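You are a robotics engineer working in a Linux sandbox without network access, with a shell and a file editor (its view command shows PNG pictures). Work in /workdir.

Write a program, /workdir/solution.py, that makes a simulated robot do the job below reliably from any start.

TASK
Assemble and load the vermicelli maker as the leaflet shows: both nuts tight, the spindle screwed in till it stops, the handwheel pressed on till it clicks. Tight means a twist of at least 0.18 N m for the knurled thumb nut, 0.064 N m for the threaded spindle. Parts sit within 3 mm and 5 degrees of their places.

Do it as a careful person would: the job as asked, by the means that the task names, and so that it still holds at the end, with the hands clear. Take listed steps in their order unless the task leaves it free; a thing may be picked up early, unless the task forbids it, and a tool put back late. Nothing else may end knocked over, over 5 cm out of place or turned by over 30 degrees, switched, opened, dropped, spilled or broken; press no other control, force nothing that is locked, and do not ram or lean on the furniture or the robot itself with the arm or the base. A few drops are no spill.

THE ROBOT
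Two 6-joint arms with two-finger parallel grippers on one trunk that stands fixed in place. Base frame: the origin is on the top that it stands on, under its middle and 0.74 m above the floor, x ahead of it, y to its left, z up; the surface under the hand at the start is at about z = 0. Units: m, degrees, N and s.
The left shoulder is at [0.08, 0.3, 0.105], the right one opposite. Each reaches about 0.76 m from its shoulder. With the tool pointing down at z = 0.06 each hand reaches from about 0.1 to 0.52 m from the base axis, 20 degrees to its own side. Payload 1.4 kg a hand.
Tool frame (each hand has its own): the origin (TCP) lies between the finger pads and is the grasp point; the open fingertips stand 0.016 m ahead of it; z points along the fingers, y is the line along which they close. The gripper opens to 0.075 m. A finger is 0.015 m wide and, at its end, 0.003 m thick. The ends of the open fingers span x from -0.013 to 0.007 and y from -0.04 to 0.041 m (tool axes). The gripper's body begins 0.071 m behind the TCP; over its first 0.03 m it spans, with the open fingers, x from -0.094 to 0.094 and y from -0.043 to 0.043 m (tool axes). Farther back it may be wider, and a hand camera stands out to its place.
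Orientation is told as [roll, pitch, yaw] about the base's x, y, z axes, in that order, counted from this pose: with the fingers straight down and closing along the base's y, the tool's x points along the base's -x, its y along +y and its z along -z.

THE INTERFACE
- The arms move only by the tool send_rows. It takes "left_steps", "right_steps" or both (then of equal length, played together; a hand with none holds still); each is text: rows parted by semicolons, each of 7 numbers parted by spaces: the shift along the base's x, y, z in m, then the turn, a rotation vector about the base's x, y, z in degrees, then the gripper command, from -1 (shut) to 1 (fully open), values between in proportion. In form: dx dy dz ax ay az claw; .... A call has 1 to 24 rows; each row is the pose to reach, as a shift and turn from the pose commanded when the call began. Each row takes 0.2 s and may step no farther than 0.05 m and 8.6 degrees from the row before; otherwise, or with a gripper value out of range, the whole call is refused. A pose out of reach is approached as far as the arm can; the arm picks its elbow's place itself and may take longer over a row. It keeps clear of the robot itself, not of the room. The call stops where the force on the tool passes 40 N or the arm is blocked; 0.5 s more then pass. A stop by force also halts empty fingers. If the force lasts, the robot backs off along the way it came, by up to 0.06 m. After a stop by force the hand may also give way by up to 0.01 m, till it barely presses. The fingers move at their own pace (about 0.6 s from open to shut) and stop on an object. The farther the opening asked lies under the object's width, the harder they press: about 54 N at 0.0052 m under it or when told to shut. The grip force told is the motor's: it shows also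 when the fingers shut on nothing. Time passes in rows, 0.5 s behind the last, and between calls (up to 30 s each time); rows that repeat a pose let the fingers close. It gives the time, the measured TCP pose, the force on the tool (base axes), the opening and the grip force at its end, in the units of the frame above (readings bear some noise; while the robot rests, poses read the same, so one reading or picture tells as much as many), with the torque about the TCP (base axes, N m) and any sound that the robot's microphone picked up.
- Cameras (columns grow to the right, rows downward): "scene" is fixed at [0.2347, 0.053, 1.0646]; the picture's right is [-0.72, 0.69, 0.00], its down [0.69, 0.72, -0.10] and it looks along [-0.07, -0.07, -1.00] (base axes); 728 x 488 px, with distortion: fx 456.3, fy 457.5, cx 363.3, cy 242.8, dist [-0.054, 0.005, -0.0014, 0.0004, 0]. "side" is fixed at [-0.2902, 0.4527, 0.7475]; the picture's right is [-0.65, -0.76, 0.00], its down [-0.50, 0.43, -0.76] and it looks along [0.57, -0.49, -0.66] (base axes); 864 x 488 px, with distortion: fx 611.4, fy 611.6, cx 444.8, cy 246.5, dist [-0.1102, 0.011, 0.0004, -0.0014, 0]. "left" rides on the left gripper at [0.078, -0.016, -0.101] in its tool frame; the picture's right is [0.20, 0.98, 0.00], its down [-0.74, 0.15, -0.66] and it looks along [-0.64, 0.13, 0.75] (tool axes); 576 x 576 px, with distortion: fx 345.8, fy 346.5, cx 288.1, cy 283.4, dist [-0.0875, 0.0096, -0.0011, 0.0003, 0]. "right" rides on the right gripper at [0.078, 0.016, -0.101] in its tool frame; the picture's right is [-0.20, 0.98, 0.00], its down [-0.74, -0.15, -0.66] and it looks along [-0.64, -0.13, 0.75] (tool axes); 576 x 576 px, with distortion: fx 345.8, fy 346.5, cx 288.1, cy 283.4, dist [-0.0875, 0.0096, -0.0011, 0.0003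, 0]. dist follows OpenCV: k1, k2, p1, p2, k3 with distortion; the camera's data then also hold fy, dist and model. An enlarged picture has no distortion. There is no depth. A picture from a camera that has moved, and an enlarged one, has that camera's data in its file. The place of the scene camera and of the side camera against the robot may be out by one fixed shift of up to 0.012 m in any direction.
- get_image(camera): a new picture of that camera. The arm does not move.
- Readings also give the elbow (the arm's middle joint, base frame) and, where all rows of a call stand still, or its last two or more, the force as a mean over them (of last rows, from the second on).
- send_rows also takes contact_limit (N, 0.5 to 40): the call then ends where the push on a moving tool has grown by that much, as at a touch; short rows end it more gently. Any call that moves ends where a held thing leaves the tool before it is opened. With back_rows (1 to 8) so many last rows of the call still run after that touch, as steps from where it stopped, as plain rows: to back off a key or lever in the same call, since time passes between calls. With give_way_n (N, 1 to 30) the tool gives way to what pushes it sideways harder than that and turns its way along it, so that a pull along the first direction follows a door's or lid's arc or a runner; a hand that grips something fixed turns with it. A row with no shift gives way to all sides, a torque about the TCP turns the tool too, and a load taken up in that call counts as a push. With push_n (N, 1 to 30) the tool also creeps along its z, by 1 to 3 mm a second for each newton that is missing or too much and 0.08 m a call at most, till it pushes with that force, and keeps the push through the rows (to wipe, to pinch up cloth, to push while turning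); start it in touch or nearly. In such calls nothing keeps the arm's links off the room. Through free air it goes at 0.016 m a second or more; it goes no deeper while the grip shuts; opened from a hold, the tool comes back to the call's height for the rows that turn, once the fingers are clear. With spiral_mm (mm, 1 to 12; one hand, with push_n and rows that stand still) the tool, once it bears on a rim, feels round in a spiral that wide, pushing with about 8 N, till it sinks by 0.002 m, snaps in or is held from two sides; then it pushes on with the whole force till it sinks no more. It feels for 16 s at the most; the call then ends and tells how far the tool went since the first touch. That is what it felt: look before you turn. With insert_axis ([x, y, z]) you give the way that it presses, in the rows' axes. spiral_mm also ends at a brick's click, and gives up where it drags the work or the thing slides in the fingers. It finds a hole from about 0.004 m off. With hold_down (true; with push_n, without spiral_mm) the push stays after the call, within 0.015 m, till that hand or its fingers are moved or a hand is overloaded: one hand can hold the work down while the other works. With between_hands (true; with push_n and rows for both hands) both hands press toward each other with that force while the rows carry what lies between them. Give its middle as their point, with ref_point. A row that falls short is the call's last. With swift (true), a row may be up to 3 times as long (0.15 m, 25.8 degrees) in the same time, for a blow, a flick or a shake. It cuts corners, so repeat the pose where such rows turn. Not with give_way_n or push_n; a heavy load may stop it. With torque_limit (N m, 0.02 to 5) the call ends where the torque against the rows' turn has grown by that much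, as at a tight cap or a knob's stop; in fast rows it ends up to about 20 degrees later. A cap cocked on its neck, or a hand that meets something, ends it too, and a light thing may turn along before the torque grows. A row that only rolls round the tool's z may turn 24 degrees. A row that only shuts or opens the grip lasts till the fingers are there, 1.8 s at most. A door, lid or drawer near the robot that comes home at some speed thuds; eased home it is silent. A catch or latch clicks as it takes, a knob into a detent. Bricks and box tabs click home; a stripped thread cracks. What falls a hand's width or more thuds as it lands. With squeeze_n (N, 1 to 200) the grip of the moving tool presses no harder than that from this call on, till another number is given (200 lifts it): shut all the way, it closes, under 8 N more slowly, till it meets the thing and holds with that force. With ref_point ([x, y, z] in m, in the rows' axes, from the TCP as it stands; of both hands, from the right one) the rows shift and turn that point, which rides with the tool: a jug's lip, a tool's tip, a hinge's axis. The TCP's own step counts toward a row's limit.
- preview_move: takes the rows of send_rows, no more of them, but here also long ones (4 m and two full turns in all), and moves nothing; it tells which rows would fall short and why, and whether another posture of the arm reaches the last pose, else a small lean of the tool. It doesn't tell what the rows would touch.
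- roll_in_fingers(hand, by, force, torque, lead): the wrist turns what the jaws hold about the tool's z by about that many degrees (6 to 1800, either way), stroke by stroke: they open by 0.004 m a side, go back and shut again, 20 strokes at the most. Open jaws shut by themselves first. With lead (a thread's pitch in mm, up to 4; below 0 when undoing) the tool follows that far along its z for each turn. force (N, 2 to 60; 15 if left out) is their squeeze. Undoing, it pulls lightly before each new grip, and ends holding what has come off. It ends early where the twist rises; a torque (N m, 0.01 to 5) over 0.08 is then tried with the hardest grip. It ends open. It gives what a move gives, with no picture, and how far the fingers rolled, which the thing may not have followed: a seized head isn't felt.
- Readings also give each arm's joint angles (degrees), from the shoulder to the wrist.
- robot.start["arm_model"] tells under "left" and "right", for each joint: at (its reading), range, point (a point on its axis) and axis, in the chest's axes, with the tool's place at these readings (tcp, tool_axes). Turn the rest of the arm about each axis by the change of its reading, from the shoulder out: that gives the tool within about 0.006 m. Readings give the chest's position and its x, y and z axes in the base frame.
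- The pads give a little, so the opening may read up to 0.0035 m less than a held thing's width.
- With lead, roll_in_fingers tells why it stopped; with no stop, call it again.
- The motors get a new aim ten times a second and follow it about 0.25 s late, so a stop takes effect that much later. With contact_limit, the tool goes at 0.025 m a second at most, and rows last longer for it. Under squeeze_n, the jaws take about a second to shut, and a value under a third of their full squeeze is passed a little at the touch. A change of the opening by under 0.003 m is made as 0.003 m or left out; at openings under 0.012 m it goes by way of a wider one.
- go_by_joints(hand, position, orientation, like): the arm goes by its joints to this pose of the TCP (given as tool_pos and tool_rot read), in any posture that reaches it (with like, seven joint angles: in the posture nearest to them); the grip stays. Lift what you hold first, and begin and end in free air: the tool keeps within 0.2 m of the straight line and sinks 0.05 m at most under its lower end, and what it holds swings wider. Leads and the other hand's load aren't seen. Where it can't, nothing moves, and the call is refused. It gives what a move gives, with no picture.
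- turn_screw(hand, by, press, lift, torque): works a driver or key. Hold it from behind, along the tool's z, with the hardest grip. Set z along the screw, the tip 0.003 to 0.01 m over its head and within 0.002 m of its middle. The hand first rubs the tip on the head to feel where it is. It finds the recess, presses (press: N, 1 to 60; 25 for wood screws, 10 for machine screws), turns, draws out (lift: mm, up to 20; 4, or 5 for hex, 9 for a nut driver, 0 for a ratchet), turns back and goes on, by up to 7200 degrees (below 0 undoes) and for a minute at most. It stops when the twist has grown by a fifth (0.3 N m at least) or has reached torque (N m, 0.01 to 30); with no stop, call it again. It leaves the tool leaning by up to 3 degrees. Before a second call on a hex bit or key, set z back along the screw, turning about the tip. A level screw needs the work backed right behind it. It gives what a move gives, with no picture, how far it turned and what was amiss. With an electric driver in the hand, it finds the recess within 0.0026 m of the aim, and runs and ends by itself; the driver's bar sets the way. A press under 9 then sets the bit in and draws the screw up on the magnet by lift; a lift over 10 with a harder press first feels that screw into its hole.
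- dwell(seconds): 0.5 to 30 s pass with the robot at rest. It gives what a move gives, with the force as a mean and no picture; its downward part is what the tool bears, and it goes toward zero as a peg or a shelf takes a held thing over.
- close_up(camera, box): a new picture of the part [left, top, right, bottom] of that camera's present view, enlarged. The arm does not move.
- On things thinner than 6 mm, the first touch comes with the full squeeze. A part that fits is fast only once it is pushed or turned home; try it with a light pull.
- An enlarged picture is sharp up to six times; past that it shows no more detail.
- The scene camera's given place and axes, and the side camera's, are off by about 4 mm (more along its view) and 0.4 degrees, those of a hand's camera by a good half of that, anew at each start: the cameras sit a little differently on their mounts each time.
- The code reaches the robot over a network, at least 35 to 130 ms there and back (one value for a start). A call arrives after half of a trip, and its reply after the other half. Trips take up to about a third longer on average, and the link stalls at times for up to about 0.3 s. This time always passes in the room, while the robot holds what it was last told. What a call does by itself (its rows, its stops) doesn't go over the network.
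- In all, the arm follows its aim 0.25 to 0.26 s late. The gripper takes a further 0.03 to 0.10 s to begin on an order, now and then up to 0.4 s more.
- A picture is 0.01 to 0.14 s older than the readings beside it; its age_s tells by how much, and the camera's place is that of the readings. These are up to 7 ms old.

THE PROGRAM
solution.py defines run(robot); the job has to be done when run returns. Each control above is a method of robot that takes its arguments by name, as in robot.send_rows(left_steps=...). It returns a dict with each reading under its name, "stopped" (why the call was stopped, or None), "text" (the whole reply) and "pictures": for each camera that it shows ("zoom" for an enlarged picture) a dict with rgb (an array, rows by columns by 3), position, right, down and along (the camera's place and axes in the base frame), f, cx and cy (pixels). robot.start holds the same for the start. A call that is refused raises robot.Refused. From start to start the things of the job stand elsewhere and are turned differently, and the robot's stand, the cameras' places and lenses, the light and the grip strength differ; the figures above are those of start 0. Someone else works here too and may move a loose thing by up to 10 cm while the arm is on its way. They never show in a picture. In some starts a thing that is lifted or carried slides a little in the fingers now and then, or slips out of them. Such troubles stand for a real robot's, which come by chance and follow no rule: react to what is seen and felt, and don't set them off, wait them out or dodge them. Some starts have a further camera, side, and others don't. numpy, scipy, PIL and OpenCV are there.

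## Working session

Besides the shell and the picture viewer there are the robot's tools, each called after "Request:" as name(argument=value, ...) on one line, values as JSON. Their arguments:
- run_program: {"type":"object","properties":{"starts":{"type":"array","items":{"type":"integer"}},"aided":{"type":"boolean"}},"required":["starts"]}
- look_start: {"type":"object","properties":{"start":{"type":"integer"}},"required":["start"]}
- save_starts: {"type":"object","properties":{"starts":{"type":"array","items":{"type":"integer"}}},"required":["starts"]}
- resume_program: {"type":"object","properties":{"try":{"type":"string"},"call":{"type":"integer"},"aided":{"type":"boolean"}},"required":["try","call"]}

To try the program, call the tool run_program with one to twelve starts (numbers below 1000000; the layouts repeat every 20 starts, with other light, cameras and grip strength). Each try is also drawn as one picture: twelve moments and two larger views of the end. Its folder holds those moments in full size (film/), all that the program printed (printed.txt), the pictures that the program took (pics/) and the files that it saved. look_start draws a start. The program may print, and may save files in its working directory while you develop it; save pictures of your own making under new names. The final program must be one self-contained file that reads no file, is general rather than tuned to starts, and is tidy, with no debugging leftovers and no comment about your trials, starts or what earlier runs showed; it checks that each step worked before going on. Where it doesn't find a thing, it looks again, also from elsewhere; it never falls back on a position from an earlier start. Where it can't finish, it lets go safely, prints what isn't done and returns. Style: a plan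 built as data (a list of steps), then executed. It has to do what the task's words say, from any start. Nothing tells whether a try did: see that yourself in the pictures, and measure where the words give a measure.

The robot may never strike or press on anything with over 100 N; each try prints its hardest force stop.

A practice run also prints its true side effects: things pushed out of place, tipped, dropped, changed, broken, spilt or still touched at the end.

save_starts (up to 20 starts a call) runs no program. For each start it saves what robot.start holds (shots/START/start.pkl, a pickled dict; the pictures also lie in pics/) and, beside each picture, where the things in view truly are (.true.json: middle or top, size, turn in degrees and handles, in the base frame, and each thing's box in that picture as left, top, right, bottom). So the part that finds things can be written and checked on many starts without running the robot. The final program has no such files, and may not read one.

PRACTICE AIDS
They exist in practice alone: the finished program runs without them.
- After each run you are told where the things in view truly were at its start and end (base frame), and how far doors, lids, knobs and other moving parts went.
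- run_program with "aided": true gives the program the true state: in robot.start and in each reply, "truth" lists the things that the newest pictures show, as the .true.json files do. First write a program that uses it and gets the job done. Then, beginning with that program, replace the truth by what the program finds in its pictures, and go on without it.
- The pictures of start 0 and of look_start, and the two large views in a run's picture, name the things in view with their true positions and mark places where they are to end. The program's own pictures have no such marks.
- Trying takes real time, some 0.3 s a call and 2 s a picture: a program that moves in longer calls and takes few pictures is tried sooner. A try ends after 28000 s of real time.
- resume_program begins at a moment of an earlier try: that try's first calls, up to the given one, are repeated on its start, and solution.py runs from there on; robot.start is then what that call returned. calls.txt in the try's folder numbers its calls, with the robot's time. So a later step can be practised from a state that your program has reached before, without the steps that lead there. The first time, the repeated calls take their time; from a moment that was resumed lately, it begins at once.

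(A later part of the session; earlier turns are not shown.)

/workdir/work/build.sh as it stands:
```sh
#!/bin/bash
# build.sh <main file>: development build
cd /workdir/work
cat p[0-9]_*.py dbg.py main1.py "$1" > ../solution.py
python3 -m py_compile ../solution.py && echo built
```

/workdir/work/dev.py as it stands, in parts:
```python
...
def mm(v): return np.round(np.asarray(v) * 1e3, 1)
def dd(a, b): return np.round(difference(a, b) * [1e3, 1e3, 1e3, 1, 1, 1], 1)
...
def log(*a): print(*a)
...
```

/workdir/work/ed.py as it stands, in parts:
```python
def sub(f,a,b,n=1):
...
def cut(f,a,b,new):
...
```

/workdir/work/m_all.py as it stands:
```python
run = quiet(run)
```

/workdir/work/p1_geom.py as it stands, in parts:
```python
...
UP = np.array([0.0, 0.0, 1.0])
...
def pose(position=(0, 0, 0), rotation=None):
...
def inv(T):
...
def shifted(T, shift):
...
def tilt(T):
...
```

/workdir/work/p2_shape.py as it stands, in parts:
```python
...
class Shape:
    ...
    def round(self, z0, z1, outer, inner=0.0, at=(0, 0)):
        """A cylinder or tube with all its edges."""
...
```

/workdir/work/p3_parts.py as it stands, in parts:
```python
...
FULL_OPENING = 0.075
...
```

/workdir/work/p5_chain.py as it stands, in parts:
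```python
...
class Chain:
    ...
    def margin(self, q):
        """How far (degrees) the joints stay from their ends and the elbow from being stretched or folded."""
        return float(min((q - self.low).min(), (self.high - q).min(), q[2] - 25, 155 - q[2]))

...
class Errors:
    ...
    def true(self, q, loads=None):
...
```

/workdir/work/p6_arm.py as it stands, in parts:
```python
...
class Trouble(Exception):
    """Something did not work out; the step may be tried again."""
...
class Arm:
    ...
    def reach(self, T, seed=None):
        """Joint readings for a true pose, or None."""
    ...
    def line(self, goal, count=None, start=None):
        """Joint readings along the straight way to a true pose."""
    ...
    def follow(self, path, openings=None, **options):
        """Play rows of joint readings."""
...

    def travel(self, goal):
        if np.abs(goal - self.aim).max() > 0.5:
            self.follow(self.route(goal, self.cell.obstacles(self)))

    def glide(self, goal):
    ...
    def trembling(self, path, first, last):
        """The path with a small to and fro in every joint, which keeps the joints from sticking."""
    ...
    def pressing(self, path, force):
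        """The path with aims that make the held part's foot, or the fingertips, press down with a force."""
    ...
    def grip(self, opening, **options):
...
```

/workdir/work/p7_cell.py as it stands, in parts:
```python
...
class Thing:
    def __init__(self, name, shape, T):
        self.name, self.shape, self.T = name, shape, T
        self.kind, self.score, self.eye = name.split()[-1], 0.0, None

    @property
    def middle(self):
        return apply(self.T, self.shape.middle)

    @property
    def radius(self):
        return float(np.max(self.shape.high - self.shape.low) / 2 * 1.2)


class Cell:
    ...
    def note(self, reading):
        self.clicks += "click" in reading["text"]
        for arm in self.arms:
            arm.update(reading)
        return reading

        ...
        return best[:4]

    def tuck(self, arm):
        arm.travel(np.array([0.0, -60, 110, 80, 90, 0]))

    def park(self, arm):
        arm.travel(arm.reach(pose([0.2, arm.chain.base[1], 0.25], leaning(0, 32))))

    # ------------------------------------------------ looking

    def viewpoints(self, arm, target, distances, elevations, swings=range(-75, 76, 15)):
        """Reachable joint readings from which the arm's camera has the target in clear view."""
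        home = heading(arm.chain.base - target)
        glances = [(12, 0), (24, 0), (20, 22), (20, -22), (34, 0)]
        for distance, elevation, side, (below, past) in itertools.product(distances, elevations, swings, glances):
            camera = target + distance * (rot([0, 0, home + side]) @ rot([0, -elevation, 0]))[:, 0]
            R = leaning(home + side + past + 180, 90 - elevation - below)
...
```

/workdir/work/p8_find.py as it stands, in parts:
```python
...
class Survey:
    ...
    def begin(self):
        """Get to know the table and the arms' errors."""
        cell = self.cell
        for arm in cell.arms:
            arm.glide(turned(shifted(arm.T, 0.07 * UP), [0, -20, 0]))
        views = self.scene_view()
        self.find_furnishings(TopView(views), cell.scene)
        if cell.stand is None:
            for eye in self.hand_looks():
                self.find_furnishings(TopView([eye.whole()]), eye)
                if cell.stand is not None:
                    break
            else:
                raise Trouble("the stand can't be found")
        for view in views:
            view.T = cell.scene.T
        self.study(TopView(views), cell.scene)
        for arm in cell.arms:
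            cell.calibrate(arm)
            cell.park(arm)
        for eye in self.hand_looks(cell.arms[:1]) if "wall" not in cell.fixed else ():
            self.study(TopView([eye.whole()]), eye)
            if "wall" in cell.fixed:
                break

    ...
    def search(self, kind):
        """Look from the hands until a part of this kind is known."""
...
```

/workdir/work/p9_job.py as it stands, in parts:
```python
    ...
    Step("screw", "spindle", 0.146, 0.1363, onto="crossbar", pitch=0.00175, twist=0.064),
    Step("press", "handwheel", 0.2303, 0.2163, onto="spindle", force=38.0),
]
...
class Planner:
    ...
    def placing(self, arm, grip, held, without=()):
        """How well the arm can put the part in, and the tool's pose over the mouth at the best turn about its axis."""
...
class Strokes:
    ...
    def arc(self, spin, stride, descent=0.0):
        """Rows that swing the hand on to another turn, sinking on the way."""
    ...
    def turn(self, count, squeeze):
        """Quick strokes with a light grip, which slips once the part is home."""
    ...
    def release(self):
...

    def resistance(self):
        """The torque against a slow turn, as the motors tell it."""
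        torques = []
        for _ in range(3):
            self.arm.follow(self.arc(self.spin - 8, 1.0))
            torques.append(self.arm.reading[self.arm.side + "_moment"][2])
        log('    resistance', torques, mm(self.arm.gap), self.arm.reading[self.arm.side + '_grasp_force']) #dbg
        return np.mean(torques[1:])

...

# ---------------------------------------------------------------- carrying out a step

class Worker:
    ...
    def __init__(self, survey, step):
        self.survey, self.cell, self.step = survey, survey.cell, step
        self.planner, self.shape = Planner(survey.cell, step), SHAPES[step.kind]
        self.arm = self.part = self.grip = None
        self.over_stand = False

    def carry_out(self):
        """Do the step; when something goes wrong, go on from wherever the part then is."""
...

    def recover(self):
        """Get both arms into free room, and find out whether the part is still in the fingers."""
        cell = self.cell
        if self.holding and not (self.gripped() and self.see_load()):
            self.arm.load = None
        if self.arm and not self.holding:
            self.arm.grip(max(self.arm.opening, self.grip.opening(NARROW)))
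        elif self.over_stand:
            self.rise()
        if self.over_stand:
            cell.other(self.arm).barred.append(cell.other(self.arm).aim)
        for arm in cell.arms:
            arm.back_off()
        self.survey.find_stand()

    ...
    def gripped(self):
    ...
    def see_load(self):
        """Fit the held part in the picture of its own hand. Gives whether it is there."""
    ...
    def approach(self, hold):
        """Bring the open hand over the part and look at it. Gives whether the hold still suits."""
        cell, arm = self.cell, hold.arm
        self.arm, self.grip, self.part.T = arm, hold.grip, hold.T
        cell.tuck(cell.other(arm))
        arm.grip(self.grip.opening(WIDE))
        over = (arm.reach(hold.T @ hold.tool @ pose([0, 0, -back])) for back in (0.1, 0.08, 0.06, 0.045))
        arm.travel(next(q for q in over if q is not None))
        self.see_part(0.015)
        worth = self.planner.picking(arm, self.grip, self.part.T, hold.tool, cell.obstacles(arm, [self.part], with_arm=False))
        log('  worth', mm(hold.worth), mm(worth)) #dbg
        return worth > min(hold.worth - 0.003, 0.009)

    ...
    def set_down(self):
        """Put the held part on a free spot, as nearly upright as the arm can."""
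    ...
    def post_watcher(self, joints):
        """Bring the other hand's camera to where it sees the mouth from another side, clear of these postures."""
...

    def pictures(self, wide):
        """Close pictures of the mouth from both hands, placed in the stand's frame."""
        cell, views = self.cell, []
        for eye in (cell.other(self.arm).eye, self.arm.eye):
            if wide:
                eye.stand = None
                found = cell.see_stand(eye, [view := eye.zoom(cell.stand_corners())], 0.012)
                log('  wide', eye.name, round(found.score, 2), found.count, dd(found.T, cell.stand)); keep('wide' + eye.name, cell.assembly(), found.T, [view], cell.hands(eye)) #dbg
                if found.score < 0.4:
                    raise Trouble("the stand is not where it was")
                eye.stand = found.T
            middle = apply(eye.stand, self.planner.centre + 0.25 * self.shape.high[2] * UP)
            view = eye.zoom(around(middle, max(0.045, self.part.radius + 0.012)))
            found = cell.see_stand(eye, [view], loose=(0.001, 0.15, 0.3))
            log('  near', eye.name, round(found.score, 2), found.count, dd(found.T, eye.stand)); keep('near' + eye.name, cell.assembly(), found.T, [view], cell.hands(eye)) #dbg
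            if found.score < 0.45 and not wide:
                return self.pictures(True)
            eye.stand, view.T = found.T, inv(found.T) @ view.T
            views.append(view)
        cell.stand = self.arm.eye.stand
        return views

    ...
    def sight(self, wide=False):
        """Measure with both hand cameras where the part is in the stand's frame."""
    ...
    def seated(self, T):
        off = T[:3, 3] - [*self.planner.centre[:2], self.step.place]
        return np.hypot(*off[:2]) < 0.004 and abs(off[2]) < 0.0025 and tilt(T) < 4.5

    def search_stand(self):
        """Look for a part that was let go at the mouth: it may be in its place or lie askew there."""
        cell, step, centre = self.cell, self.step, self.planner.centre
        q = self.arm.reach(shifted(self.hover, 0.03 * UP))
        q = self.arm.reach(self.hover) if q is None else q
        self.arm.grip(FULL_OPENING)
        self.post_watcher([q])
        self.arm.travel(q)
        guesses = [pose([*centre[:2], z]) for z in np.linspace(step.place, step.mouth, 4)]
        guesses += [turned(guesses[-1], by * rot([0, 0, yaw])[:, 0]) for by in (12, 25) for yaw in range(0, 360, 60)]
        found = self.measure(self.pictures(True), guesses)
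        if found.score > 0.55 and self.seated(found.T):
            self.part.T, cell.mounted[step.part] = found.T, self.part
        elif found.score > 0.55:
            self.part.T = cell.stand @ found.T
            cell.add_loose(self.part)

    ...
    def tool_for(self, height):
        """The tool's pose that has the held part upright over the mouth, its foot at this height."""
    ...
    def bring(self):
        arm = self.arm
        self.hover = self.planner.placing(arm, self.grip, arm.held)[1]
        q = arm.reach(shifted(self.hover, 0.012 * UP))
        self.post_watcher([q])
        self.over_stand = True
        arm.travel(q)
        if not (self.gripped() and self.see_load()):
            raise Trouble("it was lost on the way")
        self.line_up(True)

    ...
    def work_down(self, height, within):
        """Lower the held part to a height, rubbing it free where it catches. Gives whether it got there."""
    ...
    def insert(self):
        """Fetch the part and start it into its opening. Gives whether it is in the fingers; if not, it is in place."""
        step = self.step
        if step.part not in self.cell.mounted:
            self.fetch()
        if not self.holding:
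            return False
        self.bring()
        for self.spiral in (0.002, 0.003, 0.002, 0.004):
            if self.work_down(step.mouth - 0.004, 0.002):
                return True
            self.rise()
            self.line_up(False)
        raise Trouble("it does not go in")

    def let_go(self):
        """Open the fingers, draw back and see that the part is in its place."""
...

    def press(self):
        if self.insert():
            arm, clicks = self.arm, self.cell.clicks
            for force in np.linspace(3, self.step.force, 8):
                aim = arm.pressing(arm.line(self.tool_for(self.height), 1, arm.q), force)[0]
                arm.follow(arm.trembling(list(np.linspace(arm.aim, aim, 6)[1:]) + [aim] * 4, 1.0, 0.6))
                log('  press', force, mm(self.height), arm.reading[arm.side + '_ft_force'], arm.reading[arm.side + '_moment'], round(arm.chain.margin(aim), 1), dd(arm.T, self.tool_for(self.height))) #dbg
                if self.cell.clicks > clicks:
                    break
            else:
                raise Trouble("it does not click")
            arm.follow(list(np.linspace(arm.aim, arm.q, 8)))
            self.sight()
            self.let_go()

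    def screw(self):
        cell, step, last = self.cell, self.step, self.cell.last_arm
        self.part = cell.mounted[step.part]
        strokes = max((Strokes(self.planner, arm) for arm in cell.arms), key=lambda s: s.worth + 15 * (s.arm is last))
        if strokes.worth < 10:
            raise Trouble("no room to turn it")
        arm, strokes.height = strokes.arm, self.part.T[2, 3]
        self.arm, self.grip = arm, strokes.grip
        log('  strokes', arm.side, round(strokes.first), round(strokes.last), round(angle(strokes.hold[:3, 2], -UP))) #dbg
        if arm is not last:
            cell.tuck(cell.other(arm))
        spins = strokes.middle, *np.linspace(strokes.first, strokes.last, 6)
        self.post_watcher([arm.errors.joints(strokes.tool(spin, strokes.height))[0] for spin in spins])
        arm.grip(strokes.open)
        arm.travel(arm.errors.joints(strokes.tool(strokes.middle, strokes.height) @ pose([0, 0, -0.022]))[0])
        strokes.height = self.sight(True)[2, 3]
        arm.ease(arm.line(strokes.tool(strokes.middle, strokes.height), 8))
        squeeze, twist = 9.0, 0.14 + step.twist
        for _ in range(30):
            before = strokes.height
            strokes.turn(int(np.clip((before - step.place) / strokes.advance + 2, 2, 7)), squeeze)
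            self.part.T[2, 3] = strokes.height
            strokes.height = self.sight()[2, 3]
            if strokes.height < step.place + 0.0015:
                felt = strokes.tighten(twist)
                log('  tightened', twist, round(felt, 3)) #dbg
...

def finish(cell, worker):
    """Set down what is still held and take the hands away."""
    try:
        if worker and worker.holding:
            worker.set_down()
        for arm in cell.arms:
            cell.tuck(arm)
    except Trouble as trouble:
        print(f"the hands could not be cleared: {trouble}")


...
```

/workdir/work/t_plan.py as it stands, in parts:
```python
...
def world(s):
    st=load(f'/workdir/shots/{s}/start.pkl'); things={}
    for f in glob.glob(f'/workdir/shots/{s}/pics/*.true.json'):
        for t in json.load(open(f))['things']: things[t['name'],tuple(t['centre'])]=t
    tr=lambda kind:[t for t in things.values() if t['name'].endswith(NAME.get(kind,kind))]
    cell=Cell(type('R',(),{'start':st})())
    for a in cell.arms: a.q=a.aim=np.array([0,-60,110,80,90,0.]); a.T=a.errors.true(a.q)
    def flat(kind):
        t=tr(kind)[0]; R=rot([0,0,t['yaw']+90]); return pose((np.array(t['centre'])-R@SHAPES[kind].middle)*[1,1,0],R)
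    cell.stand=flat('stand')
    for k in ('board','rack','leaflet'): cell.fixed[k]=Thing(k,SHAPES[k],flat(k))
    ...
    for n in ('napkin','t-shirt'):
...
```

```bash
cd /workdir/work; cat > e1.py <<'E'
from ed import *
sub('p5_chain.py','''        """How far (degrees) the joints stay from their ends and the elbow from being stretched or folded."""
        return float(min((q - self.low).min(), (self.high - q).min(), q[2] - 25, 155 - q[2]))''','''        """How far (degrees) the joints stay from their ends, the elbow from its extremes and the wrist from the first axis."""
        return float(min((q - self.low).min(), (self.high - q).min(), q[2] - 25, 155 - q[2], q[1] + q[2] / 2 + 1))''')
sub('p7_cell.py','''self.clicks += "click" in reading["text"]''','''self.clicks += bool(re.search("heard:.*(click|snap)", reading["text"]))''')
cut('p7_cell.py','    def tuck(self, arm):','    # ------------------------------------------------ looking','''    def tuck(self, arm):
        """Fold the arm away, out of the scene camera's view of the work."""
        arm.travel(np.array([-25.0 if arm.side == "left" else -45.0, -50, 110, 70, 90, 0]))

''')
sub('p8_find.py','cell.park(arm)','cell.tuck(arm)')
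sub('p6_arm.py','''    def travel(self, goal):
''','''    def travel(self, goal):
        if goal is None:
            raise Trouble(f"the {self.side} hand can't get there")
''')
f='p9_job.py'
sub(f,'arm.travel(next(q for q in over if q is not None))','arm.travel(next((q for q in over if q is not None), None))')
cut(f,'    def resistance(self):','# ---------------------------------------------------------------- carrying out','''    def resistance(self, count):
        """The torques against a slow turn, as the motors tell them."""
        torques = []
        for _ in range(count):
            self.arm.follow(self.arc(self.spin - 7, 1.0))
            torques.append(self.arm.reading[self.arm.side + "_moment"][2])
        log('    resistance', torques, mm(self.arm.gap), self.arm.reading[self.arm.side + '_grasp_force']) #dbg
        return torques

    def tighten(self, twist):
        """Turn slowly with a grip that slips at about this twist. Gives the greatest twist felt beyond the arm's friction."""
        self.arm.follow(self.arc(min(self.middle + 38, self.first), 7))
        friction = np.mean(self.resistance(3))
        self.arm.grip(0.0, squeeze_n=self.SQUEEZE_PER_TWIST * twist)
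        felt = max(self.resistance(5)) - friction
        self.release()
        return felt


''')
sub(f,'''        self.over_stand = False

    def carry_out''','''        self.over_stand = self.entered = False
        self.clicks = self.cell.clicks

    def carry_out''')
sub(f,'''    def recover(self):
        """Get both arms into free room, and find out whether the part is still in the fingers."""
        cell = self.cell
        if self.holding and not (self.gripped() and self.see_load()):
''','''    @property
    def clicked(self):
        return self.cell.clicks > self.clicks

    def recover(self):
        """Get both arms into free room. A part that has entered its opening is left there."""
        cell = self.cell
        if self.holding and (self.entered or not (self.gripped() and self.see_load())):
''')
sub(f,'''        self.over_stand = False
        if not cell.lying''','''        self.over_stand = self.entered = False
        if not cell.lying''')
sub(f,'''        return np.hypot(*off[:2]) < 0.004 and abs(off[2]) < 0.0025 and tilt(T) < 4.5
''','''        return self.clicked if self.step.force else np.hypot(*off[:2]) < 0.004 and abs(off[2]) < 0.0025 and tilt(T) < 4.5
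''')
sub(f,'''        q = self.arm.reach(shifted(self.hover, 0.03 * UP))
        q = self.arm.reach(self.hover) if q is None else q
        self.arm.grip(FULL_OPENING)
        self.post_watcher([q])
        self.arm.travel(q)
''','''        self.arm.grip(FULL_OPENING)
        self.go_over(0.03)
''')
sub(f,'''    def pictures(self, wide):''','''    def go_over(self, height):
        """Post the watching hand, and bring the working one up to so high over its hovering pose."""
        over = (self.arm.reach(shifted(self.cell.stand @ self.hover, share * height * UP)) for share in (1.0, 0.5, 0.0))
        q = next((q for q in over if q is not None), None)
        if q is None:
            raise Trouble("the stand is out of reach")
        self.post_watcher([q])
        self.over_stand = True
        self.arm.travel(q)

    def pictures(self, wide):''')
sub(f,'''        self.hover = self.planner.placing(arm, self.grip, arm.held)[1]
        q = arm.reach(shifted(self.hover, 0.012 * UP))
        self.post_watcher([q])
        self.over_stand = True
        arm.travel(q)
''','''        self.hover = inv(self.cell.stand) @ self.planner.placing(arm, self.grip, arm.held)[1]
        self.go_over(0.012)
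''')
sub(f,'''            if self.work_down(step.mouth - 0.004, 0.002):
                return True
''','''            self.entered = self.work_down(step.mouth - 0.004, 0.002)
            if self.entered:
                return True
''')
cut(f,'    def press(self):','    def screw(self):','''    def press(self):
        if not self.clicked and self.insert():
            arm, aims = self.arm, []
            for force in np.linspace(3, self.step.force, 9):
                aims += arm.pressing(arm.line(self.tool_for(self.height), 1, arm.q), force)
                arm.follow(arm.trembling(list(np.linspace(arm.aim, aims[-1], 6)[1:]) + aims[-1:] * 4, 1.0, 0.6))
                log('  press', force, mm(self.height), arm.reading[arm.side + '_ft_force'], arm.reading[arm.side + '_moment'], round(arm.chain.margin(aims[-1]), 1), dd(arm.T, self.tool_for(self.height))) #dbg
                if self.clicked:
                    break
            arm.follow(list(np.linspace(arm.aim, aims[0], 10)))
            if not self.clicked:
                raise Trouble("it does not click")
            self.sight()
            self.let_go()

''')
cut(f,'        squeeze, twist = 9.0','def finish(','''        squeeze, twist = 9.0, 0.17 + step.twist
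        for _ in range(15):
            before, count = strokes.height, int(np.clip((strokes.height - step.place) / strokes.advance + 3, 3, 9))
            strokes.turn(count, squeeze)
            self.part.T[2, 3] = strokes.height
            strokes.height = self.sight()[2, 3]
            followed = (before - strokes.height) / strokes.advance
            if strokes.height < step.place + 0.0015 and followed < count - 1.5:
                felt = strokes.tighten(twist)
                log('  tightened', twist, round(felt, 3)) #dbg
                if felt > 0.05 + step.twist:
                    return arm.follow(arm.line(arm.errors.true(arm.aim) @ pose([0, 0, -0.025]), 5))
                twist = min(1.15 * twist, 0.5)
            elif followed < 1:
                squeeze = min(1.6 * squeeze, 30.0)
        raise Trouble("it does not get tight")


''')
sub(f,'force=38.0','force=36.0')
sub(f,'''        if worker and worker.holding:
            worker.set_down()
''','''        if worker and worker.holding:
            worker.recover()
        if worker and worker.holding:
            worker.set_down()
''')
sub('t_plan.py','np.array([0,-60,110,80,90,0.])','np.array([-35-10*a.mirror,-50,110,70,90,0.])')
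E
python3 e1.py && grep -n "hover" p9_job.py && ./build.sh m_all.py && time python3 mock.py 1 | tail -20; grep -A30 "STEP press" ../runs/024_start42/log.txt | grep -E "part|lowered|hold" | cut -c1-150
```

```text
455:        """Post the watching hand, and bring the working one up to so high over its hovering pose."""
456:        over = (self.arm.reach(shifted(self.cell.stand @ self.hover, share * height * UP)) for share in (1.0, 0.5, 0.0))
554:        self.hover = inv(self.cell.stand) @ self.planner.placing(arm, self.grip, arm.held)[1]
built
STEP lay die
STEP lay barrel
STEP lay dough
STEP lay piston
STEP lay crossbar
STEP lay right nut
STEP screw right nut
STEP lay left nut
STEP screw left nut
STEP lay spindle
STEP screw spindle
STEP press handwheel
the vermicelli maker is assembled and loaded
sim time 941 cpu 75
[1243 2685s]   hold right 0.02 30 18.3 14.8
[1243 2685s]   hold right 0.02 35 18.3 16.3
[1243 2685s]   hold right 0.02 40 17.8 17.3
[1243 2685s]   hold right 0.02 45 17.5 18.2
[1243 2685s]   hold right 0.02 50 11.7 18.2
[1264 2731s]   part 0.6 369 [ 0.1  0.   0.1 -0.  -0.6  0. ] at [-4.1 -4.9 16. ] tilt 0.9
[1264 2731s]   part 0.6 369 [ 0.1  0.   0.1 -0.  -0.6  0. ] at [-4.1 -4.9 16. ] tilt 0.9
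[1268 2742s]   part 0.59 384 [ 0.5  0.5 -0.2 -0.2 -0.2  0. ] at [0.8 0.2 4.5] tilt 0.3
[1268 2742s]   part 0.59 384 [ 0.5  0.5 -0.2 -0.2 -0.2  0. ] at [0.8 0.2 4.5] tilt 0.3
[1269 2747s]   lowered [-0.4  0.1 -2.6 -0.3  0.5 -0.2] [1.8, 0.4, 0.2]
[1271 2747s]   part 0.62 383 [-0.1 -0.2  0.1  0.1 -0.  -0. ] at [-0.7  0.1 -6.5] tilt 0.5
real	1m15.535s
user	1m16.697s
sys	0m0.285s
```

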